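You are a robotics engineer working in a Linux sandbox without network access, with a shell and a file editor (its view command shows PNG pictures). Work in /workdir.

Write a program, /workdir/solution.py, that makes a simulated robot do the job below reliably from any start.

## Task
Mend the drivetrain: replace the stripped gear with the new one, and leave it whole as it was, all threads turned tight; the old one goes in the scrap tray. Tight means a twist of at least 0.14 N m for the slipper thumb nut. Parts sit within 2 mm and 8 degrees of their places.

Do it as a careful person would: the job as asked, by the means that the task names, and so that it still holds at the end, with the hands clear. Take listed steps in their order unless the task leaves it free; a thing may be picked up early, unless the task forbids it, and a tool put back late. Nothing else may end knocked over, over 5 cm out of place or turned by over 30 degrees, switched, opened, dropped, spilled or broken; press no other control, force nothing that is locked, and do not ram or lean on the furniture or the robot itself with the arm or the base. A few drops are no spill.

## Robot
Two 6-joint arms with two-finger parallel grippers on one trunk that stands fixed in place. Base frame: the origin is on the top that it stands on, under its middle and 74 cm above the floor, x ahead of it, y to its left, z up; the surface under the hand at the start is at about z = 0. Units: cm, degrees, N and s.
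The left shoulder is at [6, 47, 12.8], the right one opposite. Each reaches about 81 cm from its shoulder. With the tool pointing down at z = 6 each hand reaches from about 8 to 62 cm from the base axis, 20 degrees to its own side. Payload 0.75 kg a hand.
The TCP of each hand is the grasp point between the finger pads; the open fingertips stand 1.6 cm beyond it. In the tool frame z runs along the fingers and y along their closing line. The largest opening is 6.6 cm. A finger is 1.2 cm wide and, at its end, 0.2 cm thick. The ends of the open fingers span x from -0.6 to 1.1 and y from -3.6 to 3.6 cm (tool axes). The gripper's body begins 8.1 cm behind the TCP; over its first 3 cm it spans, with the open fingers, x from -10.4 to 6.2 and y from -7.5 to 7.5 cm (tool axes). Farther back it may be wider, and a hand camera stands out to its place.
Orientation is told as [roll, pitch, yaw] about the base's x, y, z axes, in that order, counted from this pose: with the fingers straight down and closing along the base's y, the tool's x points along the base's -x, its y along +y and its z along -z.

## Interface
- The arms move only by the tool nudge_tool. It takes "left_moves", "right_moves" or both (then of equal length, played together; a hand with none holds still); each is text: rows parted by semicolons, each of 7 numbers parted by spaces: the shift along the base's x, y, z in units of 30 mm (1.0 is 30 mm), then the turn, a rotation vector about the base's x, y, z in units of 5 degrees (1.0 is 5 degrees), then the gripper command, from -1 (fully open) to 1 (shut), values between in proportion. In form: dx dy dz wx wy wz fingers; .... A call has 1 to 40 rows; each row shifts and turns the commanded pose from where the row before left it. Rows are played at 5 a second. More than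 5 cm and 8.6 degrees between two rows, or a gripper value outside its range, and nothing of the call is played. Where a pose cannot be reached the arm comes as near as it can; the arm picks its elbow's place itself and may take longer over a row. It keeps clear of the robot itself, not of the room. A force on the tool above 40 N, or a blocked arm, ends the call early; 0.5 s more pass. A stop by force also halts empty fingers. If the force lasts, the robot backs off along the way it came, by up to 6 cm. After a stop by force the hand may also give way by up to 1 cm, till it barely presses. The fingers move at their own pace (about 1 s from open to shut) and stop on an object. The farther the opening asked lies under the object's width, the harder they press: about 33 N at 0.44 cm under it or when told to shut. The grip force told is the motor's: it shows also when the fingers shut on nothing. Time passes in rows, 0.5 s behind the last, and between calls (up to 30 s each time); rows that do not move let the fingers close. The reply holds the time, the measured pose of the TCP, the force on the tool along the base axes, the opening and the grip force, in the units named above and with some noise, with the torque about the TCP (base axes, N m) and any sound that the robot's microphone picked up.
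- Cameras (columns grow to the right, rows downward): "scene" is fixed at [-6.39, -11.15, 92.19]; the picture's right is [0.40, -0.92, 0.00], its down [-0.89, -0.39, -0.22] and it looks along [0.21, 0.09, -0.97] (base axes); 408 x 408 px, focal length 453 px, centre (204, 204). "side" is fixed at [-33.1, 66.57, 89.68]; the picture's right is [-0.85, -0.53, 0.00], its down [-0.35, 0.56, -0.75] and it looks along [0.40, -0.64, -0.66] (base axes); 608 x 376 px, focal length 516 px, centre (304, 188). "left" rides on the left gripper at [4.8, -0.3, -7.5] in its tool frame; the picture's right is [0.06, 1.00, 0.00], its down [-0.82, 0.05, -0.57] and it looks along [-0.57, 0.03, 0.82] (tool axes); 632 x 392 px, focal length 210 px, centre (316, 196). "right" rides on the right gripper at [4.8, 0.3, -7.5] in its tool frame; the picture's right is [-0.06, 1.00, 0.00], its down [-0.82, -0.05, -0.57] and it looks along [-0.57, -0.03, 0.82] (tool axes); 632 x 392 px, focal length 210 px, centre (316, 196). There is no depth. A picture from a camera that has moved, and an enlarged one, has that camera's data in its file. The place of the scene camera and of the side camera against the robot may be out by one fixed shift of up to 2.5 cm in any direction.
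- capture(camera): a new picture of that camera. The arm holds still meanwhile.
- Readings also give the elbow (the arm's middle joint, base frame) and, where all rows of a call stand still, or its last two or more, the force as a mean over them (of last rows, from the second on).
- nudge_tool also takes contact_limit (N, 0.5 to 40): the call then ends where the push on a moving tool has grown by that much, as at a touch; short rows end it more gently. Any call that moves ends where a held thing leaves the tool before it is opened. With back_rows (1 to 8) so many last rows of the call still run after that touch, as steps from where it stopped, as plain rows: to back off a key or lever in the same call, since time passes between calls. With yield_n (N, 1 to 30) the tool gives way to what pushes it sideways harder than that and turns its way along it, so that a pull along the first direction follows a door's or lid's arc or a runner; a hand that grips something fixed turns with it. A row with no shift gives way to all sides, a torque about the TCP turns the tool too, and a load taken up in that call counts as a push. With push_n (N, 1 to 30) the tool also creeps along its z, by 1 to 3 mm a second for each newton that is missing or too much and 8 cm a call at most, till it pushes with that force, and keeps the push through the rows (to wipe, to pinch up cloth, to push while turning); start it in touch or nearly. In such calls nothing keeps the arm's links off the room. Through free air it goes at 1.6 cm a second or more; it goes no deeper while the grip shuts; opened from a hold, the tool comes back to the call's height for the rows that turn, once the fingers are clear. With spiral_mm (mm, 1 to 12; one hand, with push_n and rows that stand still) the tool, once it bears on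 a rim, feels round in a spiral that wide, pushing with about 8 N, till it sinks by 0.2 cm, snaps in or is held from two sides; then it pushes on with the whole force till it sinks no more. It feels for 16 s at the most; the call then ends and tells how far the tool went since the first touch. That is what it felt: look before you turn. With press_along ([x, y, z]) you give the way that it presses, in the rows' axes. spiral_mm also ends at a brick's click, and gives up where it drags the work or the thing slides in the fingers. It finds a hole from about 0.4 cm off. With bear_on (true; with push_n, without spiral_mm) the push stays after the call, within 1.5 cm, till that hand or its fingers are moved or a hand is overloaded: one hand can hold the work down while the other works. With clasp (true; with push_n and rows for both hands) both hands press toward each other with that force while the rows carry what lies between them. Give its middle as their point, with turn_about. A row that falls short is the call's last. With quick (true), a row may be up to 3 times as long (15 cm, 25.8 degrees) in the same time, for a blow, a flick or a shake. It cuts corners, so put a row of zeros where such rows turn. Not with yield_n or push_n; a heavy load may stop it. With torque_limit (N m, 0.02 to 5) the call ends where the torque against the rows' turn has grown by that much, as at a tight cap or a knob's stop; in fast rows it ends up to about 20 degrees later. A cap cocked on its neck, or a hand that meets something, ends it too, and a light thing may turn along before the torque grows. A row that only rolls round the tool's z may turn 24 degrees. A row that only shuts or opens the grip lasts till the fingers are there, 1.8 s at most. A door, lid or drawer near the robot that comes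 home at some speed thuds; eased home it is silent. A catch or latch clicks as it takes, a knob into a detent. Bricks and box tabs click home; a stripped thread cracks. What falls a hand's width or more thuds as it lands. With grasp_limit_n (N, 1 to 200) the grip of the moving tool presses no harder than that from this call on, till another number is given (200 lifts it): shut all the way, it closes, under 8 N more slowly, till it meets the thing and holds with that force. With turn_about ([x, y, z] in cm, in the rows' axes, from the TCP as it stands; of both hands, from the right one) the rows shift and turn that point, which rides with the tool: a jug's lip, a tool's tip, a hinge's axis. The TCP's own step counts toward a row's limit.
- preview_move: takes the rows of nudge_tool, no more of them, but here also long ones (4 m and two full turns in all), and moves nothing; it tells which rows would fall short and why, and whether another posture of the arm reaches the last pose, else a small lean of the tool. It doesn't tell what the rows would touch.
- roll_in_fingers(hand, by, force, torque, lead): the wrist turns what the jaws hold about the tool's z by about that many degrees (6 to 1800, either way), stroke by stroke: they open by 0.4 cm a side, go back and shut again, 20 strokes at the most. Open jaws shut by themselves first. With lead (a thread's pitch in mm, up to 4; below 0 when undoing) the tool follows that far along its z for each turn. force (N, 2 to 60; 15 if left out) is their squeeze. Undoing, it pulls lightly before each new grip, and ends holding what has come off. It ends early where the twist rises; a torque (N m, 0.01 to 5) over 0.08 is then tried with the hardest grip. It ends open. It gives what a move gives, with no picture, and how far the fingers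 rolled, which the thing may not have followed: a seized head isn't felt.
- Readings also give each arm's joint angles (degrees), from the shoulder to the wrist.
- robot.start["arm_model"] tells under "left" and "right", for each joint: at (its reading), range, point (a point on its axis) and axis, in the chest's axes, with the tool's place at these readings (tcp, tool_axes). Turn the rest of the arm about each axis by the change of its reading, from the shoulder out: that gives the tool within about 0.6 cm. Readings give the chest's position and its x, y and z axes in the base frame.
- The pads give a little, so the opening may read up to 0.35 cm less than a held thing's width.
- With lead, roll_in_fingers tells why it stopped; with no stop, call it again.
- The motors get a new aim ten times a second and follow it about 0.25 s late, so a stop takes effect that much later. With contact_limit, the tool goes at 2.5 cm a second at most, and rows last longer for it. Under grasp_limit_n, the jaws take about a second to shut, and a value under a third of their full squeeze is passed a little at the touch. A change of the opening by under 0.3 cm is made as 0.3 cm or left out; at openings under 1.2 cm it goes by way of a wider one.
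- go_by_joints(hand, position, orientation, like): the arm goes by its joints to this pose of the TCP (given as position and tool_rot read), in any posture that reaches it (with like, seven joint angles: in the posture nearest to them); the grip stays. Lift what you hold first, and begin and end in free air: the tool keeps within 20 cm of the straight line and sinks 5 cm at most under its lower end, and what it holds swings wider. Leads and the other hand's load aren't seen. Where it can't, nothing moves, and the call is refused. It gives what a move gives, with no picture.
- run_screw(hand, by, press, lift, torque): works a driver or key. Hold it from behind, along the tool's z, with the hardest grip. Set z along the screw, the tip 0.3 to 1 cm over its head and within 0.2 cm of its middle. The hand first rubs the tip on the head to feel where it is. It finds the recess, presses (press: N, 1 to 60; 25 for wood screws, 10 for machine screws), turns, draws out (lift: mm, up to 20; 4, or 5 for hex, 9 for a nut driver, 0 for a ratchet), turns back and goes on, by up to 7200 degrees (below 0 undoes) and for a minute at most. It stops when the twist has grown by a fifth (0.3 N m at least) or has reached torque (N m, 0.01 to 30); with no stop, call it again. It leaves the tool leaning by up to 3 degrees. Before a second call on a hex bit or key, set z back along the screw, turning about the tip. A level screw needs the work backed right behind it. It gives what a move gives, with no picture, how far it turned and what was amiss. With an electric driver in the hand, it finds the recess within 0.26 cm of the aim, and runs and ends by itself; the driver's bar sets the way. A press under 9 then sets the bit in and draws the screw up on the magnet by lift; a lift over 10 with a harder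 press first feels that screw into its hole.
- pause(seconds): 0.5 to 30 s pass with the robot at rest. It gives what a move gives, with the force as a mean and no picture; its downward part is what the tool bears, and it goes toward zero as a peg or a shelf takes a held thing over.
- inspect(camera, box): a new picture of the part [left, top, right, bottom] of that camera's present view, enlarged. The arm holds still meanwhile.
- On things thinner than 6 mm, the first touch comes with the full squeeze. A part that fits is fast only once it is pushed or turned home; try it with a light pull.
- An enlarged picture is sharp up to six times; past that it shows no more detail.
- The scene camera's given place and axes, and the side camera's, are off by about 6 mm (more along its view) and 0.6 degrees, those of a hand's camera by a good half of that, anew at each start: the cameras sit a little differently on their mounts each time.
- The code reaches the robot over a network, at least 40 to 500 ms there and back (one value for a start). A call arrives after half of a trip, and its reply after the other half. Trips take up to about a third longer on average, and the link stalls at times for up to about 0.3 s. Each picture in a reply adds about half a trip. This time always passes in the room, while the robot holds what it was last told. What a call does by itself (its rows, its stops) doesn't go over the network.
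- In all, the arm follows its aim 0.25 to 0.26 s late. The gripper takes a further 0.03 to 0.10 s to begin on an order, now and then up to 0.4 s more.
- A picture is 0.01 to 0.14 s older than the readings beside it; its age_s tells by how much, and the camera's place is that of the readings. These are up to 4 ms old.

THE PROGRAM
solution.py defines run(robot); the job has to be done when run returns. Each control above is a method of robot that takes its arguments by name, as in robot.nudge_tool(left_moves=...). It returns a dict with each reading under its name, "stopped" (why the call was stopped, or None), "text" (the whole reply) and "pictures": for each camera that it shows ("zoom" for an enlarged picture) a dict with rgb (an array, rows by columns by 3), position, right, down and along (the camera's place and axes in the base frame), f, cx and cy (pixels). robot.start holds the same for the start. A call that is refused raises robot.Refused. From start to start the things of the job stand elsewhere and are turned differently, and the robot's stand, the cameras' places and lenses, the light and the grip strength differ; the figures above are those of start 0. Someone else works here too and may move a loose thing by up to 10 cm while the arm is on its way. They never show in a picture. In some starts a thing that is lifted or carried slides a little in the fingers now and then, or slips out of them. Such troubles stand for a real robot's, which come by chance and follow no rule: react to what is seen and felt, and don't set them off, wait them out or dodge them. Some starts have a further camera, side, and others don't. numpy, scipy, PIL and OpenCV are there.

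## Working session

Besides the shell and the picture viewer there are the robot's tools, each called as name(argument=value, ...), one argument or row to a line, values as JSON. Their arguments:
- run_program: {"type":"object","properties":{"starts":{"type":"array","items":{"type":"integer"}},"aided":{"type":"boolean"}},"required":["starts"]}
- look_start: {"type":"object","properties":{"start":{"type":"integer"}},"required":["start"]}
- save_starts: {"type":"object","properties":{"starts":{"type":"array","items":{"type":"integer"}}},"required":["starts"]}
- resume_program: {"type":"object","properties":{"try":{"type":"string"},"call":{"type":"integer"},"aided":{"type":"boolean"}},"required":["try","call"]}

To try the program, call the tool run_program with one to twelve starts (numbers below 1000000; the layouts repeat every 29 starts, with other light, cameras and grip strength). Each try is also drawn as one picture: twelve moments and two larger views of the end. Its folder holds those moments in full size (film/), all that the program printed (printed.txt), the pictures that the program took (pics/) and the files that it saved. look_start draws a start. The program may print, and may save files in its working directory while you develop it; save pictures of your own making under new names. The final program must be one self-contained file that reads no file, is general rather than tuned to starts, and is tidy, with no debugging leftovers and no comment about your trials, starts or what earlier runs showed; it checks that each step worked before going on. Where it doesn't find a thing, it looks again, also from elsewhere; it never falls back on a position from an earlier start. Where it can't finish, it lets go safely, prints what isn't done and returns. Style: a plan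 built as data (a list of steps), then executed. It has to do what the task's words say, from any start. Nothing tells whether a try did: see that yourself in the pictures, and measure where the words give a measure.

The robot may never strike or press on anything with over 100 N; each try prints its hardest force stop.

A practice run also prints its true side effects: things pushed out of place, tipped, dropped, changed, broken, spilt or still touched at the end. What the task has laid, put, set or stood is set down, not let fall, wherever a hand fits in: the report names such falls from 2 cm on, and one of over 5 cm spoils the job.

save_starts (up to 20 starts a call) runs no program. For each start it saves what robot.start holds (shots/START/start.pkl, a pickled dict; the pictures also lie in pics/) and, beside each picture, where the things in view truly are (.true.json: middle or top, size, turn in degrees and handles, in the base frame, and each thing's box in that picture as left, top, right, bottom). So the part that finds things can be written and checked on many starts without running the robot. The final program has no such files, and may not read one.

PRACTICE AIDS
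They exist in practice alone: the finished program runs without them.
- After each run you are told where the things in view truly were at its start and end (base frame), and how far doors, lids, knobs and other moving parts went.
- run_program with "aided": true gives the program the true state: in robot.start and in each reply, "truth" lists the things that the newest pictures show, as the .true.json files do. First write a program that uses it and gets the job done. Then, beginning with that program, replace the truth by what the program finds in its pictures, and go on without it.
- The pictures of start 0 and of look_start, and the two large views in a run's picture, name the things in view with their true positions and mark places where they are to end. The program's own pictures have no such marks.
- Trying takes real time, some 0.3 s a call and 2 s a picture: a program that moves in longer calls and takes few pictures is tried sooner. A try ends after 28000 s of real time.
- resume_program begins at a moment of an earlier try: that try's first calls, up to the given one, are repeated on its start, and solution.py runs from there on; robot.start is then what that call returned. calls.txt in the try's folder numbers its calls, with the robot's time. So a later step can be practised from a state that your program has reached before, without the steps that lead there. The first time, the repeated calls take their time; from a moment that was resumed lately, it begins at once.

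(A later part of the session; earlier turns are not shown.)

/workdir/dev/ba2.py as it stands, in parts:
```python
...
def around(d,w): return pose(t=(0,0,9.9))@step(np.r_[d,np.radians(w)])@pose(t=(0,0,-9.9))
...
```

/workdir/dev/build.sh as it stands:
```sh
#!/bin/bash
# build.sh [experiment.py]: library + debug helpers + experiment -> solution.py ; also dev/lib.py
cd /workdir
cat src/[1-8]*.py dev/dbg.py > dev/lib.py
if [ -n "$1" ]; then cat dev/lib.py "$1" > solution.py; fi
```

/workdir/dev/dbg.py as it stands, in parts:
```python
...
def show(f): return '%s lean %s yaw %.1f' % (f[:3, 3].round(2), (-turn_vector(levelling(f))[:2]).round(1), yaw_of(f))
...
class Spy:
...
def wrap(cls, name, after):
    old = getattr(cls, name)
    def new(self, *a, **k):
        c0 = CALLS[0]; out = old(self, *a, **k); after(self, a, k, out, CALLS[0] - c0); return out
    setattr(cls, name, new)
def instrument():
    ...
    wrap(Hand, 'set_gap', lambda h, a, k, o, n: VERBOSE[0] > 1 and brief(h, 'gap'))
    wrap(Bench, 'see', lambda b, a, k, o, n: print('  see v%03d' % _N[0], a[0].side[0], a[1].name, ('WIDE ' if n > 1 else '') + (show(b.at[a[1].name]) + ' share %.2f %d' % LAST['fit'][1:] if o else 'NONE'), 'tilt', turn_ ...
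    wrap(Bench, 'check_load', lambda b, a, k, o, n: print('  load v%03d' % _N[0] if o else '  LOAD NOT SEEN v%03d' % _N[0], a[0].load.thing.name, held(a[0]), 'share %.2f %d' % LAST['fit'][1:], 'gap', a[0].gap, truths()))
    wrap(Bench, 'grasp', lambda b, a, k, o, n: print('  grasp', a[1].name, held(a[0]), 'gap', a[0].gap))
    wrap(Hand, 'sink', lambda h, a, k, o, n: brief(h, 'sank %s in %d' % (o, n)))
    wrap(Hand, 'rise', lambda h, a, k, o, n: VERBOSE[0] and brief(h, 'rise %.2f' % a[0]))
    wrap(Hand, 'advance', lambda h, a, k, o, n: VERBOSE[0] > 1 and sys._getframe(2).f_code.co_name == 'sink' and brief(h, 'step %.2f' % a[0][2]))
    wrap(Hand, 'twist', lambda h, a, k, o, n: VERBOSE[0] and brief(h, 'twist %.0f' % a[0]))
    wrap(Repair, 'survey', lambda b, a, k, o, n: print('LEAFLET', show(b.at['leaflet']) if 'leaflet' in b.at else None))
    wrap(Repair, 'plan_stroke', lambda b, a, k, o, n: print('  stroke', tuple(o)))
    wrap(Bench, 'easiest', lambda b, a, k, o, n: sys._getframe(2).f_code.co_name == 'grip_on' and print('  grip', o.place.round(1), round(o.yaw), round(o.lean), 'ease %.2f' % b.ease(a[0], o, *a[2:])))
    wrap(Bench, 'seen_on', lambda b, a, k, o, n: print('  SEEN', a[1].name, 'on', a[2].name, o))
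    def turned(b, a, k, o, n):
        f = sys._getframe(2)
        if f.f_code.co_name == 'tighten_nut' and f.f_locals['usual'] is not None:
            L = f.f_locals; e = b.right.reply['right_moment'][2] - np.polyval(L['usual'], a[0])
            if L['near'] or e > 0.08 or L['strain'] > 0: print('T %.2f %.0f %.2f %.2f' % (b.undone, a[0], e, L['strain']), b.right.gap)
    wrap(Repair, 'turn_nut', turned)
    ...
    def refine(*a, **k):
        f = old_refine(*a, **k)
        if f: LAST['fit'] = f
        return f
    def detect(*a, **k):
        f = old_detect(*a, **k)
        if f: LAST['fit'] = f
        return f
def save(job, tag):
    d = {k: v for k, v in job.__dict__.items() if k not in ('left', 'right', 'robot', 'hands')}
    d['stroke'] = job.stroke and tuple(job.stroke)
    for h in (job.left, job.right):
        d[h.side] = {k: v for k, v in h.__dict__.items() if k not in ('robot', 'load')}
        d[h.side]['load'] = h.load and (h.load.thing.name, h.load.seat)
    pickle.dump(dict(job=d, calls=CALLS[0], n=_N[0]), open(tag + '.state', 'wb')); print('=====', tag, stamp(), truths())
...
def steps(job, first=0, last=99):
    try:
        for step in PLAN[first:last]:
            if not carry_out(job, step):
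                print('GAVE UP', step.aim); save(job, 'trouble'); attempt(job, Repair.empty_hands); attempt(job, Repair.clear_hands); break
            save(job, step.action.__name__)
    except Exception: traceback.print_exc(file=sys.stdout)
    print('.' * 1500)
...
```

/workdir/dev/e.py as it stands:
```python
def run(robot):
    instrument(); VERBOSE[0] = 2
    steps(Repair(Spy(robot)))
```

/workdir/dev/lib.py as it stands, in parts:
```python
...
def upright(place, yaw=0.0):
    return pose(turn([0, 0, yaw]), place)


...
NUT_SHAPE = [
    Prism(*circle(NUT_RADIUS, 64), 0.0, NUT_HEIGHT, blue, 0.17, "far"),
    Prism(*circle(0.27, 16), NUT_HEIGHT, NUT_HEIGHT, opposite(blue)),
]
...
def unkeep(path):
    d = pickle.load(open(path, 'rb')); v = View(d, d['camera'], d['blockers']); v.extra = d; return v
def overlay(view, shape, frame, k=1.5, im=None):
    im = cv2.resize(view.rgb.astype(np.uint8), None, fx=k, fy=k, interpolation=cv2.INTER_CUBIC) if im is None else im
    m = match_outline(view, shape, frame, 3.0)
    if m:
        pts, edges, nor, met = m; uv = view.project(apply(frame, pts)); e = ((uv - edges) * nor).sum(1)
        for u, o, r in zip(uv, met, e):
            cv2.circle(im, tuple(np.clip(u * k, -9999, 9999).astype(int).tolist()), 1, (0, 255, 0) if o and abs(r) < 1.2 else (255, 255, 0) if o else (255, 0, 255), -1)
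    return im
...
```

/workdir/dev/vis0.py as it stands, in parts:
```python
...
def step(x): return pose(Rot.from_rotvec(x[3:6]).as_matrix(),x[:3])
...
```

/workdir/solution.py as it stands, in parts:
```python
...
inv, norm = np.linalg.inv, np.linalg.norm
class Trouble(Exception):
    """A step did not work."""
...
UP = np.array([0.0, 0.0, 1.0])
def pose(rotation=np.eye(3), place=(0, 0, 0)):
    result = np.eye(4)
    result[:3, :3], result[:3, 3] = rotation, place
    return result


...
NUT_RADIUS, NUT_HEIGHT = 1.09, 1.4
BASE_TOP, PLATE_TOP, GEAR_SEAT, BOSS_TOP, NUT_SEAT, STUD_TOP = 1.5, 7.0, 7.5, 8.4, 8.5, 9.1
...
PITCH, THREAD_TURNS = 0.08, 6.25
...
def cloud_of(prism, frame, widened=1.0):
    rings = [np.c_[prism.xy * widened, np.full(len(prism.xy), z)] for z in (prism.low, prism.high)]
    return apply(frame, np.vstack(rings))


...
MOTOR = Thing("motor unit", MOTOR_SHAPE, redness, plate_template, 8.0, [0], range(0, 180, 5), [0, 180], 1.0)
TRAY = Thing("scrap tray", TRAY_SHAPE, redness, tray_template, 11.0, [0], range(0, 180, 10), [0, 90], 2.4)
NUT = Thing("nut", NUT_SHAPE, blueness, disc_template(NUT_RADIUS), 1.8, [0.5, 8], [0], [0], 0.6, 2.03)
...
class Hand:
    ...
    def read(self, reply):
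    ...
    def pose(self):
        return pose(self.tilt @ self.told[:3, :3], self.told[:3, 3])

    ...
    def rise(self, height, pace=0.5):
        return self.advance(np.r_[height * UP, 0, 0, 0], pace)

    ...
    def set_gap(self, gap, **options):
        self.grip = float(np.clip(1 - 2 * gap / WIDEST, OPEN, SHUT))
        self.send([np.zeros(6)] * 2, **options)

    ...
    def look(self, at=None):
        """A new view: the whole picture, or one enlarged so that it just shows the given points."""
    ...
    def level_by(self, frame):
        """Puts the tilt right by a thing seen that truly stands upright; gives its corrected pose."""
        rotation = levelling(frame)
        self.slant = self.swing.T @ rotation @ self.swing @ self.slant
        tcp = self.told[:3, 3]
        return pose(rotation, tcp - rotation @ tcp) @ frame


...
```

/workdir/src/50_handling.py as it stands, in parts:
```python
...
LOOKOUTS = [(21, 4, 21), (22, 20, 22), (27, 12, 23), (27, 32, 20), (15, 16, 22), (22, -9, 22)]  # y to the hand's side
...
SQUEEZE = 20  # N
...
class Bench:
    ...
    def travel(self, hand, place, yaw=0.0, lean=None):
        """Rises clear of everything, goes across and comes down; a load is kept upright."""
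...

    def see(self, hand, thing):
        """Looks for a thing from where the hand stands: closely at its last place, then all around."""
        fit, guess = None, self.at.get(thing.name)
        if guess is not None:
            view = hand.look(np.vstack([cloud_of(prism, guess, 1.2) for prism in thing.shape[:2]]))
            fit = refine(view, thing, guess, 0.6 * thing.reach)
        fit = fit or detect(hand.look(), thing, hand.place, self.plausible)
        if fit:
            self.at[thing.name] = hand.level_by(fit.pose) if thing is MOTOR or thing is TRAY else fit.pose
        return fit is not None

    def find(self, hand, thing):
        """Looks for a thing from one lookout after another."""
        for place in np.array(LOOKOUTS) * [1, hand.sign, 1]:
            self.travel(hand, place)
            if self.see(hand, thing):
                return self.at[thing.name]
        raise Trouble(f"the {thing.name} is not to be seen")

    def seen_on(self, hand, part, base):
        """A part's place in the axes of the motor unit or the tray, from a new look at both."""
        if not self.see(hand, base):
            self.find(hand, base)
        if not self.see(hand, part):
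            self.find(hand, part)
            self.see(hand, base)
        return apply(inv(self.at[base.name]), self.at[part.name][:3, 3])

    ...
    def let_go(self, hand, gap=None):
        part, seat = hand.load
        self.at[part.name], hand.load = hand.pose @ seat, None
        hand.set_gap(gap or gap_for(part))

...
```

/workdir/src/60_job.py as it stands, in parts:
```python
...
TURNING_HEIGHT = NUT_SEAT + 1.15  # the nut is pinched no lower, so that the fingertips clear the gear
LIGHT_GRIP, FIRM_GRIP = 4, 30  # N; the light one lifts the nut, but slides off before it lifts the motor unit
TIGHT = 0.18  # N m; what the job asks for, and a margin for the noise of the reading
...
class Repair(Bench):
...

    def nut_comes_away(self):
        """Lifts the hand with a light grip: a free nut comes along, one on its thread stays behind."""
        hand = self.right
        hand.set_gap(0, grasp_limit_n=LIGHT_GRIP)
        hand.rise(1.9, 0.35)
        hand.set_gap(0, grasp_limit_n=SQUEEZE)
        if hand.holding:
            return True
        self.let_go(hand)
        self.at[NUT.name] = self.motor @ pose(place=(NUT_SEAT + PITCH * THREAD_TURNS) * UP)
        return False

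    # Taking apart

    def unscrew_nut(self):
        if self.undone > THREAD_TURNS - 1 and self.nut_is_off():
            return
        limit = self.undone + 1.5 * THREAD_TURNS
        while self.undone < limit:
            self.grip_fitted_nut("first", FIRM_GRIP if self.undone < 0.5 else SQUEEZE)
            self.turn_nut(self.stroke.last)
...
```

```bash
cd /workdir && python3 - <<'E'
p='src/60_job.py'; s=open(p).read()
a=s.index('    def nut_comes_away'); b=s.index('    # Taking apart')
s=s[:a]+'''    def nut_comes_away(self):
        """Lifts the hand with a light grip: a free nut comes along, one on its thread stays behind."""
        hand = self.right
        hand.set_gap(0, grasp_limit_n=LIGHT_GRIP)
        clear = hand.place[2] + NUT_HEIGHT + 0.4
        for height in (2.0, 0.7, 0.7, 0.7):
            if hand.holding and hand.place[2] < clear:
                hand.rise(height, 0.35)
        if hand.holding and hand.place[2] >= clear:
            hand.set_gap(0, grasp_limit_n=SQUEEZE)
            if hand.holding:
                return True
        self.let_go(hand)
        self.at[NUT.name] = self.motor @ pose(place=(NUT_SEAT + PITCH * THREAD_TURNS) * UP)
        return False

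'''+s[b:]
s=s.replace("LIGHT_GRIP, FIRM_GRIP = 4, 30","LIGHT_GRIP, FIRM_GRIP = 3, 30")
open(p,'w').write(s)
p='src/50_handling.py'; s=open(p).read()
a=s.index('    def see(self'); b=s.index('    def seen_on')
s=s[:a]+'''    def see(self, hand, thing):
        """Looks for a thing from where the hand stands: closely at its last place, then all around."""

        def closely(guess):
            view = hand.look(np.vstack([cloud_of(prism, guess, 1.2) for prism in thing.shape[:2]]))
            return refine(view, thing, guess, 0.6 * thing.reach)

        fit = closely(self.at[thing.name]) if thing.name in self.at else None
        if not fit:
            fit = detect(hand.look(), thing, hand.place, self.plausible)
            fit = fit and thing.width and closely(fit.pose) or fit
        if fit:
            self.at[thing.name] = hand.level_by(fit.pose) if thing is MOTOR or thing is TRAY else fit.pose
        return fit is not None

    def find(self, hand, thing):
        """Looks for a thing from one lookout after another, the nearest to its last place first."""
        lookouts = list(np.array(LOOKOUTS) * [1, hand.sign, 1])
        if thing.name in self.at:
            lookouts.sort(key=lambda place: norm(place[:2] - self.at[thing.name][:2, 3]))
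        for place in lookouts:
            self.travel(hand, place)
            if self.see(hand, thing):
                return self.at[thing.name]
        raise Trouble(f"the {thing.name} is not to be seen")

'''+s[b:]
open(p,'w').write(s)
p='dev/dbg.py'; s=open(p).read()
s=s.replace("""            save(job, step.action.__name__)""","""            save(job, step.action.__name__)
            if step.action.__name__ == 'survey': print('LEAFLET', show(job.at['leaflet']) if 'leaflet' in job.at else None)""")
s=s.replace("""    wrap(Repair, 'survey', lambda b, a, k, o, n: print('LEAFLET', show(b.at['leaflet']) if 'leaflet' in b.at else None))\n""","""    wrap(Repair, 'nut_comes_away', lambda b, a, k, o, n: print('  COMES AWAY', o, 'undone %.2f' % b.undone))\n""")
open(p,'w').write(s)
E
grep -n "WIDE\|NONE" runs/033_start8/printed.txt | cut -c1-170; grep -n "LOOKOUTS =" src/50*; dev/build.sh dev/e.py; python3 -c "import ast;ast.parse(open('solution.py').read())"
```

```text
297:  see v048 l motor unit WIDE [15.68  2.11 -0.62] lean [-0.  0.] yaw -59.8 share 1.00 216 tilt [-3.8  2.9]
350:  see v066 r nut WIDE NONE tilt [3.8 1.5]
353:  see v068 r nut WIDE NONE tilt [1. 4.]
355:  see v070 r nut WIDE NONE tilt [1.9 3.7]
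357:  see v072 r nut WIDE NONE tilt [1.8 3.7]
359:  see v074 r nut WIDE [ 23.28 -47.69   0.45] lean [ 0.  -0.1] yaw 9.3 share 1.00 49 tilt [3.1 2.8]
361:  see v076 r nut WIDE [ 22.41 -48.5    0.3 ] lean [-0. -0.] yaw 2.2 share 1.00 65 tilt [4.1 0.4]
404:  see v093 r nut WIDE [15.21  2.18  7.54] lean [-0.1  0. ] yaw -4.4 share 1.00 80 tilt [0.8 4.1]
428:  see v100 r nut WIDE [15.02  2.15  7.57] lean [-0. -0.] yaw -0.6 share 1.00 80 tilt [0.8 4.1]
452:  see v107 r nut WIDE [14.65  1.97  7.64] lean [-0.1  0. ] yaw -2.7 share 1.00 80 tilt [0.7 4.1]
4:LOOKOUTS = [(21, 4, 21), (22, 20, 22), (27, 12, 23), (27, 32, 20), (15, 16, 22), (22, -9, 22)]  # y to the hand's side
```

```bash
cd /workdir && sed -n 398,410p runs/033_start8/printed.txt | cut -c1-200; cat > dev/q.py <<'E'
import sys; sys.path.insert(0,'dev')
from lib import *
import glob
d='runs/033_start8/'
ims=[]
for n,fr in ((92,upright([15.21,2.18,7.54])),(93,upright([15.21,2.18,7.54]))):
    v=unkeep(glob.glob(d+'v%03d_*.pkl'%n)[0]); print(v.f, v.camera[:3,3], [ (t['name'],t['centre']) for t in v.extra['truth']])
    f=refine(v,NUT,fr,0.6); print(f and (show(f.pose),f.share,f.count))
    ims.append(overlay(v,NUT_SHAPE,f.pose if f else fr,1.2))
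cv2.imwrite('dev/m.png',np.hstack(ims)[...,::-1])
E
python3 dev/q.py
```

```text
  see v090 r motor unit [15.23  2.12 -0.99] lean [ 0. -0.] yaw -57.8 share 1.00 110 tilt [0.9 4.2]
  !! c382 stopped in row 3 (right hand): the held thing left the tool; the commanded pose is now the measured one None []
Trying to start the nut on its thread: the nut has slipped from the fingers.
c383 t501 gap r [14.616  2.59  11.074] yaw 4.3 lean 29.4 J1 70.3 F [0. 0. 0.] Mz -0.03 gap 4.0 sli[15.3, 1.7, 9.7] y-65 t0 new[15.3, 1.7, 8.0] y-57 t0
c384 t503 rise 2.43 r [14.697  2.634 13.404] yaw 4.3 lean 29.5 J1 70.3 F [-2. -5. -7.] Mz -0.1 gap 4.0 
  see v091 r motor unit [15.19  2.21 -1.03] lean [-0. -0.] yaw -58.4 share 1.00 126 tilt [0.8 4.1]
  see v093 r nut WIDE [15.21  2.18  7.54] lean [-0.1  0. ] yaw -4.4 share 1.00 80 tilt [0.8 4.1]
  SEEN nut on motor unit [ 0.035 -0.003  8.564]
c388 t505 gap r [14.709  2.655 13.502] yaw 4.3 lean 29.3 J1 70.3 F [ 4. 11.  0.] Mz 0.12 gap 4.0 
  stroke (28, -65, 10)
   go r [15.7  2.3 14.5] in 1.0 n 1  [ 0.15 -0.01  0.34  0.19 -0.31  0.06]
  see v094 r motor unit [15.19  2.29 -0.96] lean [ 0. -0.] yaw -58.5 share 0.99 135 tilt [0.7 4.1]
   go r [15.7  2.4 11.5] in 0.15 n 2  [ 0.05  0.03  0.06 -0.09  0.06 -0.51]Traceback (most recent call last):
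  File "/workdir/dev/q.py", line 7, in <module>
    v=unkeep(glob.glob(d+'v%03d_*.pkl'%n)[0]); print(v.f, v.camera[:3,3], [ (t['name'],t['centre']) for t in v.extra['truth']])
                                                                                       ~^^^^^^^^^^
KeyError: 'centre'
```

```bash
cd /workdir && sed -i "s/(t\['name'\],t\['centre'\])/(t['name'],t.get('centre'))/" dev/q.py && python3 dev/q.py
```

```text
839.7 [14.659  2.775 23.538] [('motor unit', [16.2, 0.4, 4.5]), ('new gear', [15.3, 1.7, 8.0]), ('slipper thumb nut', [15.3, 1.7, 9.7]), ('stripped gear', [16.8, -25.2, 0.9]), ('scrap', None), ('spares board', [14.0, 19.4, 1.0]), ('leaflet', [42.5, -0.2, 13.3]), ('blue phase lead', [40.4, 41.7, 1.0]), ('scrap tray', [17.3, -25.3, 1.4]), ('first lead board', [42.8, 46.2, 0.4]), ('yellow phase lead', [40.3, 50.7, 1.0]), ('blue bullet plug', [49.5, 43.9, 1.3]), ('yellow bullet plug', [49.5, 48.5, 1.3]), ('yellow bullet plug', [49.5, 52.9, 1.3])]
('[15.19  2.2   7.95] lean [-0.2  0. ] yaw -0.0', 1.0, 80)
209.9 [14.659  2.775 23.538] [('motor unit', [16.2, 0.4, 4.5]), ('new gear', [15.3, 1.7, 8.0]), ('slipper thumb nut', [15.3, 1.7, 9.7]), ('stripped gear', [16.8, -25.2, 0.9]), ('scrap', None), ('spares board', [14.0, 19.4, 1.0]), ('leaflet', [42.5, -0.2, 13.3]), ('blue phase lead', [40.4, 41.7, 1.0]), ('scrap tray', [17.3, -25.3, 1.4]), ('first lead board', [42.8, 46.2, 0.4]), ('yellow phase lead', [40.3, 50.7, 1.0]), ('blue bullet plug', [49.5, 43.9, 1.3]), ('yellow bullet plug', [49.5, 48.5, 1.3]), ('yellow bullet plug', [49.5, 52.9, 1.3])]
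('[15.21  2.18  7.54] lean [-0.1  0. ] yaw -0.0', 1.0, 80)
```

View /workdir/dev/m.png

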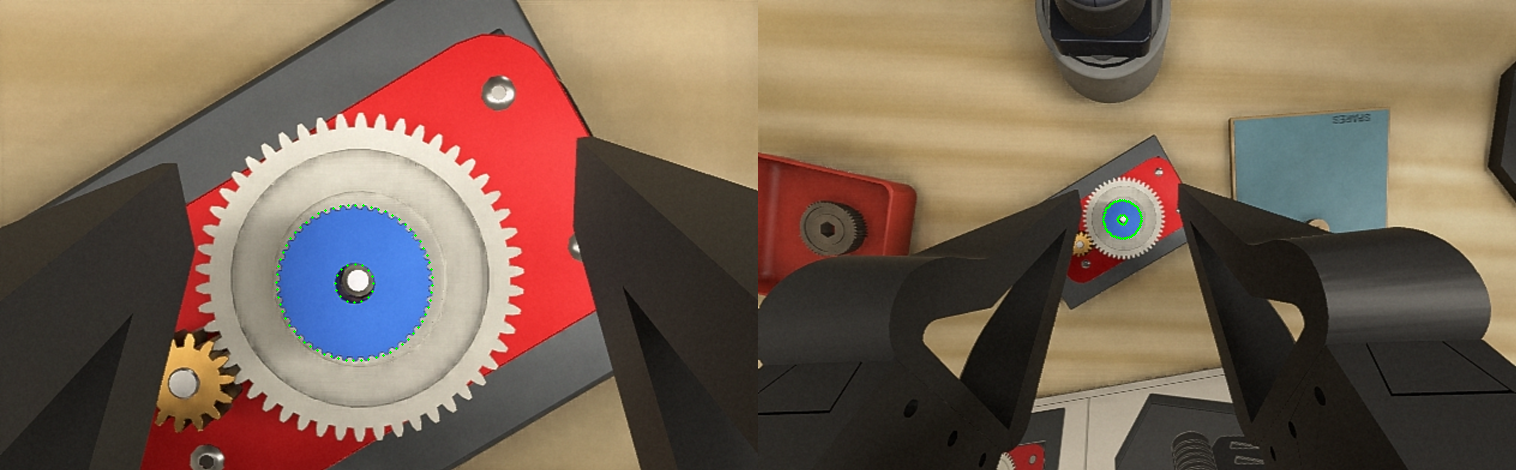

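run_program(
  starts=[2,3,4,7,8,9,13,14],
  aided=true,
)

```text
start 2: the program ran to its end; ended at 967 s after 610 calls; force stops 0; side effects: none; picture: runs/034_start2/film.png
truly, at the start (base frame, cm): motor unit middle [19.9, 1.7, 4.5], turned -101.0 degrees; new gear middle [17.9, 20.8, 1.9], turned -91.0 degrees; slipper thumb nut middle [20.2, 3.2, 9.2], turned -101.0 degrees; stripped gear middle [20.2, 3.2, 8.0], turned -101.0 degrees; scrap top [14.2, -23.7, 0.4], turned -94.0 degrees; leaflet middle [43.1, 1.0, 13.3], turned -88.0 degrees; spares board middle [15.4, 20.8, 1.0], turned -91.0 degrees; scrap tray middle [14.2, -23.7, 1.4], turned -94.0 degrees; blue phase lead middle [40.4, 41.7, 1.0]; blue bullet plug middle [49.5, 39.5, 1.3], turned -90.0 degrees; first lead board middle [42.8, 46.2, 0.4], turned -90.0 degrees; orange phase lead middle [40.4, -45.9, 1.0]; blue bullet plug middle [49.5, 43.9, 1.3], turned -90.0 degrees; orange bullet plug middle [49.6, -43.7, 1.3], turned -90.0 degrees; second lead board middle [42.8, -45.9, 0.4], turned -90.0 degrees; yellow phase lead middle [40.3, 50.7, 1.0]
truly, at the end (base frame, cm): motor unit middle [19.9, 1.7, 4.5], turned -101.0 degrees; new gear middle [20.2, 3.3, 8.0], turned -34.0 degrees; slipper thumb nut middle [20.2, 3.3, 9.2], turned -39.0 degrees; stripped gear middle [13.9, -24.0, 0.9], turned -54.0 degrees; scrap top [14.2, -24.0, 0.4], turned -94.0 degrees; scrap tray middle [14.2, -24.0, 1.4], turned -94.0 degrees; spares board middle [15.4, 20.9, 1.0], turned -91.0 degrees; blue phase lead middle [40.4, 41.7, 1.0]; orange phase lead middle [40.4, -45.9, 1.0]; second lead board middle [42.8, -45.9, 0.4], turned -90.0 degrees; first lead board middle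 [42.8, 46.2, 0.4], turned -90.0 degrees; yellow phase lead middle [40.3, 50.7, 1.0]; blue bullet plug middle [49.5, 39.5, 1.3], turned -90.0 degrees; orange bullet plug middle [49.6, -43.7, 1.3], turned -90.0 degrees; blue bullet plug middle [49.5, 43.9, 1.3], turned -90.0 degrees; orange bullet plug middle [49.6, -48.1, 1.3], turned -90.0 degrees
7.3 F [10. 21.  3.] Mz 0.29 gap 1.94 sli[20.2, 3.3, 9.2] y-27 t0
T 0.20 -8 0.14 0.05 1.94
c603 t956 twist -8 r [19.699  4.05   9.836] yaw -14.3 lean 20.2 J1 67.2 F [ 8. 20.  3.] Mz 0.36 gap 1.94 sli[20.2, 3.3, 9.2] y-33 t0
T 0.18 -15 0.23 0.11 1.94
c604 t957 twist -8 r [19.721  4.056  9.874] yaw -22.4 lean 20.2 J1 67.2 F [ 9. 18.  3.] Mz 0.49 gap 1.94 sli[20.2, 3.3, 9.2] y-39 t0
T 0.16 -22 0.37 0.24 1.94
c605 t959 gap r [19.722  4.058  9.874] yaw -24.3 lean 19.6 J1 67.2 F [ 5. 12.  1.] Mz 0.11 gap 4.07 
c606 t961 rise 3.00 r [19.843  4.234 12.613] yaw -24.1 lean 19.5 J1 67.2 F [ 0.  1. -7.] Mz -0.08 gap 4.07 
  see v117 r motor unit [19.81  4.06  0.21] lean [-0.  0.] yaw -103.4 share 0.99 148 tilt [-1.6  0.4]
  see v118 r nut [19.81  4.04  8.71] lean [-0.3 -0.1] yaw -126.6 share 1.00 63 tilt [-1.6  0.4]
  SEEN nut on motor unit [ 0.024 -0.001  8.502]
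===== tighten_nut c608 t961 
   go r [ 22.  -32.   23.1] in 1.0 n 2  [ 0.05  0.09 -0.06  0.   -0.32 -0.41]
===== clear_hands c610 t967 
............................................................................................................................................................................................................................................................................................................................................................................................................................................................................................................................................................................................................................................................................................................................................................................................................................................................................................................................................................................................................................................................................................................................................................................................................................................................................................................................................................................................................................................................................................................................................................

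start 3: the program ran to its end; ended at 843 s after 584 calls; force stops 0; side effects: none; picture: runs/034_start3/film.png
truly, at the start (base frame, cm): motor unit middle [17.2, -2.5, 4.5], turned -79.0 degrees; new gear middle [16.2, 20.3, 1.9], turned -88.0 degrees; slipper thumb nut middle [16.9, -0.9, 9.2], turned -79.0 degrees; stripped gear middle [16.9, -0.9, 8.0], turned -79.0 degrees; scrap top [13.2, -26.2, 0.4], turned -81.0 degrees; leaflet middle [39.9, -0.4, 13.3], turned -80.0 degrees; scrap tray middle [13.2, -26.2, 1.4], turned -81.0 degrees; spares board middle [13.7, 20.2, 1.0], turned -88.0 degrees; blue phase lead middle [40.4, 41.7, 1.0]; orange phase lead middle [40.3, -45.9, 1.0]; second lead board middle [42.8, -45.9, 0.4], turned -90.0 degrees; orange bullet plug middle [49.5, -43.7, 1.3], turned -90.0 degrees; blue bullet plug middle [49.5, 43.9, 1.3], turned -90.0 degrees; first lead board middle [42.8, 46.2, 0.4], turned -90.0 degrees; orange bullet plug middle [49.5, -48.1, 1.3], turned -90.0 degrees
truly, at the end (base frame, cm): motor unit middle [17.2, -2.5, 4.5], turned -79.0 degrees; new gear middle [16.9, -0.9, 8.0], turned -80.0 degrees; slipper thumb nut middle [16.9, -0.9, 9.2], turned -16.0 degrees; stripped gear middle [12.7, -26.6, 0.9], turned -19.0 degrees; scrap top [13.1, -26.2, 0.4], turned -80.0 degrees; scrap tray middle [13.1, -26.2, 1.4], turned -80.0 degrees; spares board middle [13.7, 20.2, 1.0], turned -88.0 degrees; blue phase lead middle [40.4, 41.7, 1.0]; orange phase lead middle [40.3, -45.9, 1.0]; first lead board middle [42.8, 46.2, 0.4], turned -90.0 degrees; second lead board middle [42.8, -45.9, 0.4], turned -90.0 degrees; orange bullet plug middle [49.5, -43.7, 1.3], turned -90.0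 degrees; orange bullet plug middle [49.5, -48.1, 1.3], turned -90.0 degrees; leaflet middle [39.9, -0.4, 13.3], turned -80.0 degrees
t -9 r [17.054 -0.473  9.295] yaw -31.0 lean 20.1 J1 70.8 F [ 6. 12.  2.] Mz 0.38 gap 1.95 sli[16.9, -0.9, 9.2] y-10 t0
T -0.33 -32 0.28 0.18 1.95
c577 t834 twist -8 r [16.976 -0.461  9.313] yaw -38.3 lean 20.1 J1 71.4 F [ 5. 11.  2.] Mz 0.49 gap 1.95 sli[16.9, -0.9, 9.2] y-16 t0
T -0.35 -39 0.40 0.35 1.95
c578 t835 gap r [17.062 -0.323  9.333] yaw -41.2 lean 17.9 J1 71.4 F [ 4. 11.  0.] Mz 0.05 gap 4.06 
c579 t837 rise 3.00 r [17.061 -0.196 12.105] yaw -41.4 lean 18.2 J1 71.4 F [-0.  0. -7.] Mz -0.12 gap 4.06 
  see v107 r motor unit [16.83 -0.28 -0.45] lean [-0. -0.] yaw -76.4 share 1.00 165 tilt [0.1 4.7]
  see v108 r nut [16.86 -0.32  8.03] lean [-1.4 -1.1] yaw -145.0 share 1.00 66 tilt [0.1 4.7]
  SEEN nut on motor unit [0.046 0.016 8.478]
===== tighten_nut c581 t837 
c582 t838 rise 1.40 r [17.116 -0.109 13.503] yaw -41.5 lean 17.8 J1 71.3 F [-0.  0. -8.] Mz -0.06 gap 4.06 
   go r [ 22.  -32.   23.1] in 1.0 n 2  [ 0.    0.02  0.19  0.54 -0.76 -0.06]
===== clear_hands c584 t842 
...................................................................................................................................................................................................................................................................................................................................................................................................................................................................................................................................................................................................................................................................................................................................................................................................................................................................................................................................................................................................................................................................................................................................................................................................................................................................................................................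.........................................................................................................................................................................................................................................

start 4: the program ran to its end; ended at 360 s after 212 calls; force stops 0; side effects: none; picture: runs/034_start4/film.png
truly, at the start (base frame, cm): motor unit middle [15.7, -6.6, 4.5], turned -103.0 degrees; new gear middle [18.0, 17.6, 1.9], turned -87.0 degrees; slipper thumb nut middle [16.1, -5.1, 9.2], turned -103.0 degrees; stripped gear middle [16.1, -5.1, 8.0], turned -103.0 degrees; scrap top [12.4, -25.8, 0.4], turned -95.0 degrees; leaflet middle [43.1, -0.6, 13.3], turned -106.0 degrees; spares board middle [15.5, 17.4, 1.0], turned -87.0 degrees; scrap tray middle [12.4, -25.8, 1.4], turned -95.0 degrees; orange phase lead middle [40.4, -45.9, 1.0]; second lead board middle [42.8, -45.9, 0.4], turned -90.0 degrees; orange bullet plug middle [49.6, -43.7, 1.3], turned -90.0 degrees; blue phase lead middle [40.4, 41.7, 1.0]; blue bullet plug middle [49.5, 39.5, 1.3], turned -90.0 degrees
truly, at the end (base frame, cm): motor unit middle [15.7, -6.6, 4.5], turned -103.0 degrees; new gear middle [18.0, 17.6, 1.9], turned -87.0 degrees; slipper thumb nut middle [24.0, -37.7, 0.7], turned -89.0 degrees; stripped gear middle [12.1, -25.8, 0.9], turned -60.0 degrees; scrap top [12.5, -25.8, 0.4], turned -95.0 degrees; scrap tray middle [12.5, -25.8, 1.4], turned -95.0 degrees; spares board middle [15.5, 17.4, 1.0], turned -87.0 degrees; blue phase lead middle [40.4, 41.7, 1.0]; orange phase lead middle [40.4, -45.9, 1.0]; first lead board middle [42.8, 46.2, 0.4], turned -90.0 degrees; yellow phase lead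 middle [40.3, 50.7, 1.0]; second lead board middle [42.8, -45.9, 0.4], turned -90.0 degrees; blue bullet plug middle [49.5, 39.5, 1.3], turned -90.0 degrees; blue bullet plug middle [49.5, 43.9, 1.3], turned -90.0 degrees; orange bullet plug middle [49.6, -43.7, 1.3], turned -90.0 degrees; yellow bullet plug middle [49.5, 48.5, 1.3], turned -90.0 degrees
new gear: the left hand is held up: out of reach.
  !! c208 None None ['left hand out of reach, approached as far as the arm can: row 1 (row 1: joint 5 at its end (1 is at the shoulder); short by 1.9 cm and 1.0 degrees)']
  !! c209 None None ['left hand out of reach, approached as far as the arm can: row 1 (row 1: joint 5 at its end (1 is at the shoulder); short by 1.9 cm and 1.0 degrees)']
Trying to fit the new gear: the left hand is held up: out of reach.
  !! c210 None None ['left hand out of reach, approached as far as the arm can: row 1 (row 1: joint 5 at its end (1 is at the shoulder); short by 2.0 cm and 1.0 degrees)']
  !! c211 None None ['left hand out of reach, approached as far as the arm can: row 1 (row 1: joint 5 at its end (1 is at the shoulder); short by 1.9 cm and 1.0 degrees)']
Trying to fit the new gear: the left hand is held up: out of reach.
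GAVE UP fit the new gear
===== trouble c211 t356 
   go l [22.  32.  23.1] in 1.0 n 1  [ 0.15  0.1   0.08  0.8  -0.7   0.6 ]
............................................................................................................................................................................................................................................................................................................................................................................................................................................................................................................................................................................................................................................................................................................................................................................................................................................................................................................................................................................................................................................................................................................................................................................................................................................................................................................................................................................................................................................................................................................................................................

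start 7: the program ran to its end; ended at 397 s after 220 calls; force stops 0; side effects: none; picture: runs/034_start7/film.png
truly, at the start (base frame, cm): motor unit middle [16.7, -7.6, 4.5], turned -91.0 degrees; new gear middle [10.1, 15.6, 1.9], turned -102.0 degrees; slipper thumb nut middle [16.7, -6.0, 9.2], turned -91.0 degrees; stripped gear middle [16.7, -6.0, 8.0], turned -91.0 degrees; scrap top [10.5, -28.1, 0.4], turned -81.0 degrees; yellow bullet plug middle [44.5, 47.9, 1.3], turned -90.0 degrees; yellow phase lead middle [35.3, 45.7, 1.0]; yellow bullet plug middle [44.5, 43.5, 1.3], turned -90.0 degrees; first lead board middle [37.8, 41.2, 0.4], turned -90.0 degrees; blue bullet plug middle [44.5, 38.9, 1.3], turned -90.0 degrees; blue phase lead middle [35.4, 36.7, 1.0]; blue bullet plug middle [44.5, 34.5, 1.3], turned -90.0 degrees; leaflet middle [38.7, -5.5, 13.3], turned -86.0 degrees; scrap tray middle [10.5, -28.1, 1.4], turned -81.0 degrees; orange phase lead middle [35.3, -50.9, 1.0]; orange bullet plug middle [44.5, -48.7, 1.3], turned -90.0 degrees
truly, at the end (base frame, cm): motor unit middle [16.7, -7.6, 4.5], turned -91.0 degrees; new gear middle [10.1, 15.6, 1.9], turned -102.0 degrees; slipper thumb nut middle [24.1, -37.6, 0.7], turned -45.0 degrees; stripped gear middle [9.5, -28.3, 0.9], turned -2.0 degrees; scrap top [10.5, -28.0, 0.4], turned -81.0 degrees; scrap tray middle [10.5, -28.0, 1.4], turned -81.0 degrees; blue phase lead middle [35.4, 36.7, 1.0]; yellow phase lead middle [35.3, 45.7, 1.0]; first lead board middle [37.8, 41.2, 0.4], turned -90.0 degrees; spares board middle [7.7, 16.2, 1.0], turned -102.0 degrees; blue bullet plug middle [44.5, 34.5, 1.3], turned -90.0 degrees; blue bullet plug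 middle [44.5, 38.9, 1.3], turned -90.0 degrees; orange phase lead middle [35.3, -50.9, 1.0]; yellow bullet plug middle [44.5, 43.5, 1.3], turned -90.0 degrees; leaflet middle [38.7, -5.5, 13.3], turned -86.0 degrees; second lead board middle [37.8, -50.9, 0.4], turned -90.0 degrees
new gear: the left hand is held up: out of reach.
  !! c216 None None ['left hand out of reach, approached as far as the arm can: row 1 (row 1: joint 5 at its end (1 is at the shoulder); short by 1.9 cm and 1.0 degrees)']
  !! c217 None None ['left hand out of reach, approached as far as the arm can: row 1 (row 1: joint 5 at its end (1 is at the shoulder); short by 1.8 cm and 1.0 degrees)']
Trying to fit the new gear: the left hand is held up: out of reach.
  !! c218 None None ['left hand out of reach, approached as far as the arm can: row 1 (row 1: joint 5 at its end (1 is at the shoulder); short by 1.9 cm and 1.0 degrees)']
  !! c219 None None ['left hand out of reach, approached as far as the arm can: row 1 (row 1: joint 5 at its end (1 is at the shoulder); short by 1.8 cm and 1.0 degrees)']
Trying to fit the new gear: the left hand is held up: out of reach.
GAVE UP fit the new gear
===== trouble c219 t393 
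   go l [22.  32.  23.1] in 1.0 n 1  [-0.13  0.27 -0.08  0.7  -0.4   0.5 ]
............................................................................................................................................................................................................................................................................................................................................................................................................................................................................................................................................................................................................................................................................................................................................................................................................................................................................................................................................................................................................................................................................................................................................................................................................................................................................................................................................................................................................................................................................................................................................................

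start 8: the program ran to its end; ended at 850 s after 633 calls; force stops 0; side effects: none; picture: runs/034_start8/film.png
truly, at the start (base frame, cm): motor unit middle [16.2, 0.4, 4.5], turned -59.0 degrees; new gear middle [16.6, 19.4, 1.9], turned -85.0 degrees; slipper thumb nut middle [15.3, 1.7, 9.2], turned -59.0 degrees; stripped gear middle [15.3, 1.7, 8.0], turned -59.0 degrees; scrap top [17.6, -25.2, 0.4], turned -102.0 degrees; leaflet middle [42.5, -0.2, 13.3], turned -80.0 degrees; spares board middle [14.1, 19.2, 1.0], turned -85.0 degrees; scrap tray middle [17.6, -25.2, 1.4], turned -102.0 degrees; blue phase lead middle [40.4, 41.7, 1.0]; blue bullet plug middle [49.5, 39.5, 1.3], turned -90.0 degrees; first lead board middle [42.8, 46.2, 0.4], turned -90.0 degrees; blue bullet plug middle [49.5, 43.9, 1.3], turned -90.0 degrees; orange phase lead middle [40.4, -45.9, 1.0]; orange bullet plug middle [49.6, -43.7, 1.3], turned -90.0 degrees; second lead board middle [42.8, -45.9, 0.4], turned -90.0 degrees; yellow phase lead middle [40.3, 50.7, 1.0]
truly, at the end (base frame, cm): motor unit middle [16.2, 0.4, 4.5], turned -59.0 degrees; new gear middle [15.4, 1.7, 8.0], turned -56.0 degrees; slipper thumb nut middle [15.3, 1.7, 9.2], turned -88.0 degrees; stripped gear middle [16.9, -25.0, 0.9], turned -35.0 degrees; scrap top [17.5, -25.1, 0.4], turned -102.0 degrees; scrap tray middle [17.5, -25.1, 1.4], turned -102.0 degrees; spares board middle [14.1, 19.3, 1.0], turned -85.0 degrees; blue phase lead middle [40.4, 41.7, 1.0]; orange phase lead middle [40.4, -45.9, 1.0]; second lead board middle [42.8, -45.9, 0.4], turned -90.0 degrees; first lead board middle [42.8, 46.2, 0.4], turned -90.0 degrees; yellow phase lead middle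 [40.3, 50.7, 1.0]; orange bullet plug middle [49.6, -43.7, 1.3], turned -90.0 degrees; blue bullet plug middle [49.5, 43.9, 1.3], turned -90.0 degrees; orange bullet plug middle [49.6, -48.1, 1.3], turned -90.0 degrees; yellow bullet plug middle [49.5, 48.5, 1.3], turned -90.0 degrees
 twist -9 r [15.143  2.028  8.763] yaw -14.8 lean 28.0 J1 69.8 F [ 6. 17.  0.] Mz 0.47 gap 1.94 sli[15.3, 1.7, 9.2] y-82 t0
T 0.14 -15 0.25 0.05 1.94
c626 t840 twist -8 r [15.125  2.032  8.812] yaw -21.6 lean 28.0 J1 69.8 F [ 6. 16.  0.] Mz 0.56 gap 1.94 sli[15.3, 1.7, 9.2] y-88 t0
T 0.12 -22 0.36 0.21 1.94
c627 t842 gap r [15.288  2.033  8.732] yaw -23.8 lean 27.3 J1 69.6 F [ 1.  5. -3.] Mz -0.1 gap 4.04 
c628 t844 rise 3.00 r [15.366  2.158 11.562] yaw -23.6 lean 27.3 J1 69.6 F [ 0.  0. -6.] Mz -0.14 gap 4.04 
  see v115 r motor unit [15.21  2.07 -0.91] lean [-0. -0.] yaw -57.8 share 1.00 158 tilt [0.7 4.1]
  see v116 r nut [15.23  2.07  7.59] lean [ 0.  -0.9] yaw -79.8 share 1.00 80 tilt [0.7 4.1]
  SEEN nut on motor unit [0.012 0.016 8.5  ]
===== tighten_nut c630 t844 
c631 t845 rise 1.94 r [15.375  2.269 13.433] yaw -23.6 lean 27.4 J1 69.6 F [ 0.  1. -7.] Mz -0.11 gap 4.04 
   go r [ 22.  -32.   23.1] in 1.0 n 2  [-0.11 -0.06  0.24  0.74 -1.02 -0.48]
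===== clear_hands c633 t850 
............................................................................................................................................................................................................................................................................................................................................................................................................................................................................................................................................................................................................................................................................................................................................................................................................................................................................................................................................................................................................................................................................................................................................................................................................................................................................................................................................................................................................................................................................................................................................................

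start 9: the program ran to its end; ended at 353 s after 222 calls; force stops 0; side effects: none; picture: runs/034_start9/film.png
truly, at the start (base frame, cm): motor unit middle [19.6, -8.1, 4.5], turned -119.0 degrees; new gear middle [18.0, 16.2, 1.9], turned -82.0 degrees; slipper thumb nut middle [20.4, -6.7, 9.2], turned -119.0 degrees; stripped gear middle [20.4, -6.7, 8.0], turned -119.0 degrees; scrap top [12.7, -27.0, 0.4], turned -111.0 degrees; leaflet middle [42.1, -4.7, 13.3], turned -81.0 degrees; orange bullet plug middle [49.5, -48.7, 1.3], turned -90.0 degrees; orange phase lead middle [40.3, -50.9, 1.0]; second lead board middle [42.8, -50.9, 0.4], turned -90.0 degrees; orange bullet plug middle [49.5, -53.1, 1.3], turned -90.0 degrees; spares board middle [15.5, 15.9, 1.0], turned -82.0 degrees; scrap tray middle [12.7, -27.0, 1.4], turned -111.0 degrees; blue phase lead middle [40.4, 36.7, 1.0]; blue bullet plug middle [49.5, 34.5, 1.3], turned -90.0 degrees
truly, at the end (base frame, cm): motor unit middle [19.6, -8.1, 4.5], turned -119.0 degrees; new gear middle [18.0, 16.2, 1.9], turned -82.0 degrees; slipper thumb nut middle [23.9, -38.5, 0.7], turned -85.0 degrees; stripped gear middle [11.2, -27.0, 0.9], turned -160.0 degrees; scrap top [12.4, -27.4, 0.4], turned -110.0 degrees; scrap tray middle [12.4, -27.4, 1.4], turned -110.0 degrees; blue phase lead middle [40.4, 36.7, 1.0]; spares board middle [15.5, 15.9, 1.0], turned -82.0 degrees; yellow phase lead middle [40.3, 45.7, 1.0]; first lead board middle [42.8, 41.2, 0.4], turned -90.0 degrees; orange phase lead middle [40.3, -50.9, 1.0]; blue bullet plug middle [49.5, 34.5, 1.3], turned -90.0 degrees; blue bullet plug middle [49.5, 38.9, 1.3], turned -90.0 degrees; second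 lead board middle [42.8, -50.9, 0.4], turned -90.0 degrees; leaflet middle [42.1, -4.7, 13.3], turned -81.0 degrees; yellow bullet plug middle [49.5, 43.5, 1.3], turned -90.0 degrees
 (row 1: the arm is stretched; short by 1.8 cm and 1.0 degrees)']
Trying to fit the new gear: the left hand is held up: out of reach.
  !! c217 None None ['left hand out of reach, approached as far as the arm can: row 1 (row 1: the arm is stretched; short by 1.9 cm and 1.0 degrees)']
  !! c218 None None ['left hand out of reach, approached as far as the arm can: row 1 (row 1: the arm is stretched; short by 1.9 cm and 1.0 degrees)']
Trying to fit the new gear: the left hand is held up: out of reach.
  !! c219 None None ['left hand out of reach, approached as far as the arm can: row 1 (row 1: the arm is stretched; short by 2.0 cm and 1.0 degrees)']
  !! c220 None None ['left hand out of reach, approached as far as the arm can: row 1 (row 1: the arm is stretched; short by 1.9 cm and 1.0 degrees)']
Trying to fit the new gear: the left hand is held up: out of reach.
GAVE UP fit the new gear
===== trouble c220 t349 
   go l [22.  32.  23.1] in 1.0 n 2  [ 0.17 -0.43  0.24 -0.3  -0.6  -0.1 ]
.................................................................................................................................................................................................................................................................................................................................................................................................................................................................................................................................................................................................................................................................................................................................................................................................................................................................................................................................................................................................................................................................................................................................................................................................................................................................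...........................................................................................................................................................................................................................................................................................

start 13: the program ran to its end; ended at 918 s after 551 calls; force stops 1, the hardest at 40 N; side effects: none; picture: runs/034_start13/film.png
truly, at the start (base frame, cm): motor unit middle [20.3, -1.7, 4.5], turned -83.0 degrees; new gear middle [15.3, 23.0, 1.9], turned -86.0 degrees; slipper thumb nut middle [20.2, -0.1, 9.2], turned -83.0 degrees; stripped gear middle [20.2, -0.1, 8.0], turned -83.0 degrees; scrap top [17.0, -23.7, 0.4], turned -92.0 degrees; leaflet middle [43.6, -1.3, 13.3], turned -80.0 degrees; scrap tray middle [17.0, -23.7, 1.4], turned -92.0 degrees; spares board middle [12.8, 22.9, 1.0], turned -86.0 degrees; orange phase lead middle [40.3, -45.9, 1.0]; blue phase lead middle [40.4, 41.7, 1.0]; orange bullet plug middle [49.5, -43.7, 1.3], turned -90.0 degrees; second lead board middle [42.8, -45.9, 0.4], turned -90.0 degrees; blue bullet plug middle [49.5, 39.5, 1.3], turned -90.0 degrees; orange bullet plug middle [49.5, -48.1, 1.3], turned -90.0 degrees; blue bullet plug middle [49.5, 43.9, 1.3], turned -90.0 degrees; first lead board middle [42.8, 46.2, 0.4], turned -90.0 degrees
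truly, at the end (base frame, cm): motor unit middle [20.2, -2.0, 4.5], turned -82.0 degrees; new gear middle [20.0, -0.4, 8.0], turned -21.0 degrees; slipper thumb nut middle [19.9, -0.4, 9.2], turned -8.0 degrees; stripped gear middle [16.7, -23.8, 0.9], turned -24.0 degrees; scrap top [17.0, -23.7, 0.4], turned -92.0 degrees; scrap tray middle [17.0, -23.7, 1.4], turned -92.0 degrees; spares board middle [12.8, 22.8, 1.0], turned -86.0 degrees; blue phase lead middle [40.4, 41.7, 1.0]; orange phase lead middle [40.3, -45.9, 1.0]; second lead board middle [42.8, -45.9, 0.4], turned -90.0 degrees; first lead board middle [42.8, 46.2, 0.4], turned -90.0 degrees; yellow phase lead middle [40.3, 50.7, 1.0]; blue bullet plug middle [49.5, 39.5, 1.3], turned -90.0 degrees; orange bullet plug middle [49.5, -43.7, 1.3], turned -90.0 degrees; blue bullet plug middle [49.5, 43.9, 1.3], turned -90.0 degrees; orange bullet plug middle [49.5, -48.1, 1.3], turned -90.0 degrees
4] yaw -20.3 lean 20.0 J1 64.3 F [ 8. 19. -1.] Mz 0.26 gap 1.96 
T 0.04 -21 0.15 0.07 1.96
c544 t906 twist -8 r [19.761 -0.537  9.922] yaw -28.2 lean 20.0 J1 64.3 F [ 8. 21. -0.] Mz 0.37 gap 1.93 sli[19.9, -0.4, 9.2] y-2 t0
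T 0.02 -29 0.26 0.13 1.93
c545 t908 twist -8 r [19.77  -0.503  9.901] yaw -36.1 lean 20.0 J1 64.5 F [ 8. 20.  0.] Mz 0.39 gap 1.93 sli[19.9, -0.4, 9.2] y-8 t0
T -0.00 -36 0.29 0.30 1.93
c546 t909 gap r [19.993 -0.817  9.74 ] yaw -38.1 lean 19.0 J1 64.1 F [ 7. 14. -1.] Mz 0.01 gap 4.03 
c547 t912 rise 3.00 r [20.18  -0.842 12.707] yaw -38.5 lean 18.5 J1 64.1 F [ 1.  3. -7.] Mz -0.1 gap 4.03 
  see v103 r motor unit [20.01 -0.67  0.25] lean [-0. -0.] yaw -83.5 share 0.89 143 tilt [-0.3 -3.2]
  see v104 r nut [20.   -0.7   8.74] lean [-0.2  0.1] yaw -144.2 share 1.00 64 tilt [-0.3 -3.2]
  SEEN nut on motor unit [ 0.023 -0.013  8.491]
===== tighten_nut c549 t912 
   go r [ 22.  -32.   23.1] in 1.0 n 2  [ 0.08  0.14 -0.25 -0.14 -0.02 -0.16]
===== clear_hands c551 t917 
............................................................................................................................................................................................................................................................................................................................................................................................................................................................................................................................................................................................................................................................................................................................................................................................................................................................................................................................................................................................................................................................................................................................................................................................................................................................................................................................................................................................................................................................................................................................................................

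start 14: the program ran to its end; ended at 740 s after 538 calls; force stops 0; side effects: none; picture: runs/034_start14/film.png
truly, at the start (base frame, cm): motor unit middle [21.6, -1.9, 4.5], turned -77.0 degrees; new gear middle [17.6, 18.8, 1.9], turned -117.0 degrees; slipper thumb nut middle [21.2, -0.3, 9.2], turned -77.0 degrees; stripped gear middle [21.2, -0.3, 8.0], turned -77.0 degrees; scrap top [16.8, -25.1, 0.4], turned -105.0 degrees; leaflet middle [43.7, -4.0, 13.3], turned -96.0 degrees; scrap tray middle [16.8, -25.1, 1.4], turned -105.0 degrees; spares board middle [15.4, 19.9, 1.0], turned -117.0 degrees; orange phase lead middle [40.3, -45.9, 1.0]; second lead board middle [42.8, -45.9, 0.4], turned -90.0 degrees; blue phase lead middle [40.4, 41.7, 1.0]; blue bullet plug middle [49.5, 39.5, 1.3], turned -90.0 degrees; blue bullet plug middle [49.5, 43.9, 1.3], turned -90.0 degrees; first lead board middle [42.8, 46.2, 0.4], turned -90.0 degrees
truly, at the end (base frame, cm): motor unit middle [21.6, -1.9, 4.5], turned -77.0 degrees; new gear middle [21.2, -0.4, 8.0], turned -75.0 degrees; slipper thumb nut middle [21.2, -0.4, 9.2], turned 10.0 degrees; stripped gear middle [16.4, -25.4, 0.9], turned -19.0 degrees; scrap top [16.7, -25.3, 0.4], turned -105.0 degrees; scrap tray middle [16.7, -25.3, 1.4], turned -105.0 degrees; spares board middle [15.4, 19.9, 1.0], turned -117.0 degrees; blue phase lead middle [40.4, 41.7, 1.0]; orange phase lead middle [40.3, -45.9, 1.0]; second lead board middle [42.8, -45.9, 0.4], turned -90.0 degrees; first lead board middle [42.8, 46.2, 0.4], turned -90.0 degrees; yellow phase lead middle [40.3, 50.7, 1.0]; blue bullet plug middle [49.5, 39.5, 1.3], turned -90.0 degrees; orange bullet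 plug middle [49.5, -43.7, 1.3], turned -90.0 degrees; blue bullet plug middle [49.5, 43.9, 1.3], turned -90.0 degrees; orange bullet plug middle [49.5, -48.1, 1.3], turned -90.0 degrees
wist -9 r [20.215  0.653  9.861] yaw -11.2 lean 20.1 J1 65.3 F [ 8. 17.  2.] Mz 0.37 gap 1.94 sli[21.2, -0.4, 9.2] y13 t0
T 0.04 -11 0.23 0.15 1.94
c531 t731 twist -8 r [20.171  0.723  9.901] yaw -18.9 lean 20.1 J1 65.2 F [ 7. 18.  2.] Mz 0.44 gap 1.92 sli[21.2, -0.4, 9.2] y10 t0
T 0.02 -19 0.30 0.27 1.92
c532 t732 gap r [20.594  0.545  9.89 ] yaw -20.9 lean 19.0 J1 64.8 F [ 6. 12.  0.] Mz -0.06 gap 4.03 
c533 t734 rise 3.00 r [20.663  0.539 12.49 ] yaw -21.1 lean 18.9 J1 64.8 F [ 2.  4. -4.] Mz 0.01 gap 4.03 
  see v099 r motor unit [20.66  0.55  0.19] lean [0. 0.] yaw -77.7 share 0.98 149 tilt [-3.  1.]
  see v100 r nut [20.66  0.52  8.69] lean [-0.4 -0.2] yaw -117.2 share 1.00 65 tilt [-3.  1.]
  SEEN nut on motor unit [ 0.027 -0.015  8.498]
===== tighten_nut c535 t734 
c536 t735 rise 1.01 r [20.682  0.669 13.521] yaw -21.1 lean 19.2 J1 64.7 F [-0.  1. -6.] Mz -0.09 gap 4.03 
   go r [ 22.  -32.   23.1] in 1.0 n 2  [ 0.12  0.08  0.07  0.07 -0.24 -0.35]
===== clear_hands c538 t740 
..............................................................................................................................................................................................................................................................................................................................................................................................................................................................................................................................................................................................................................................................................................................................................................................................................................................................................................................................................................................................................................................................................................................................................................................................................................................................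..............................................................................................................................................................................................................................................................................................
```

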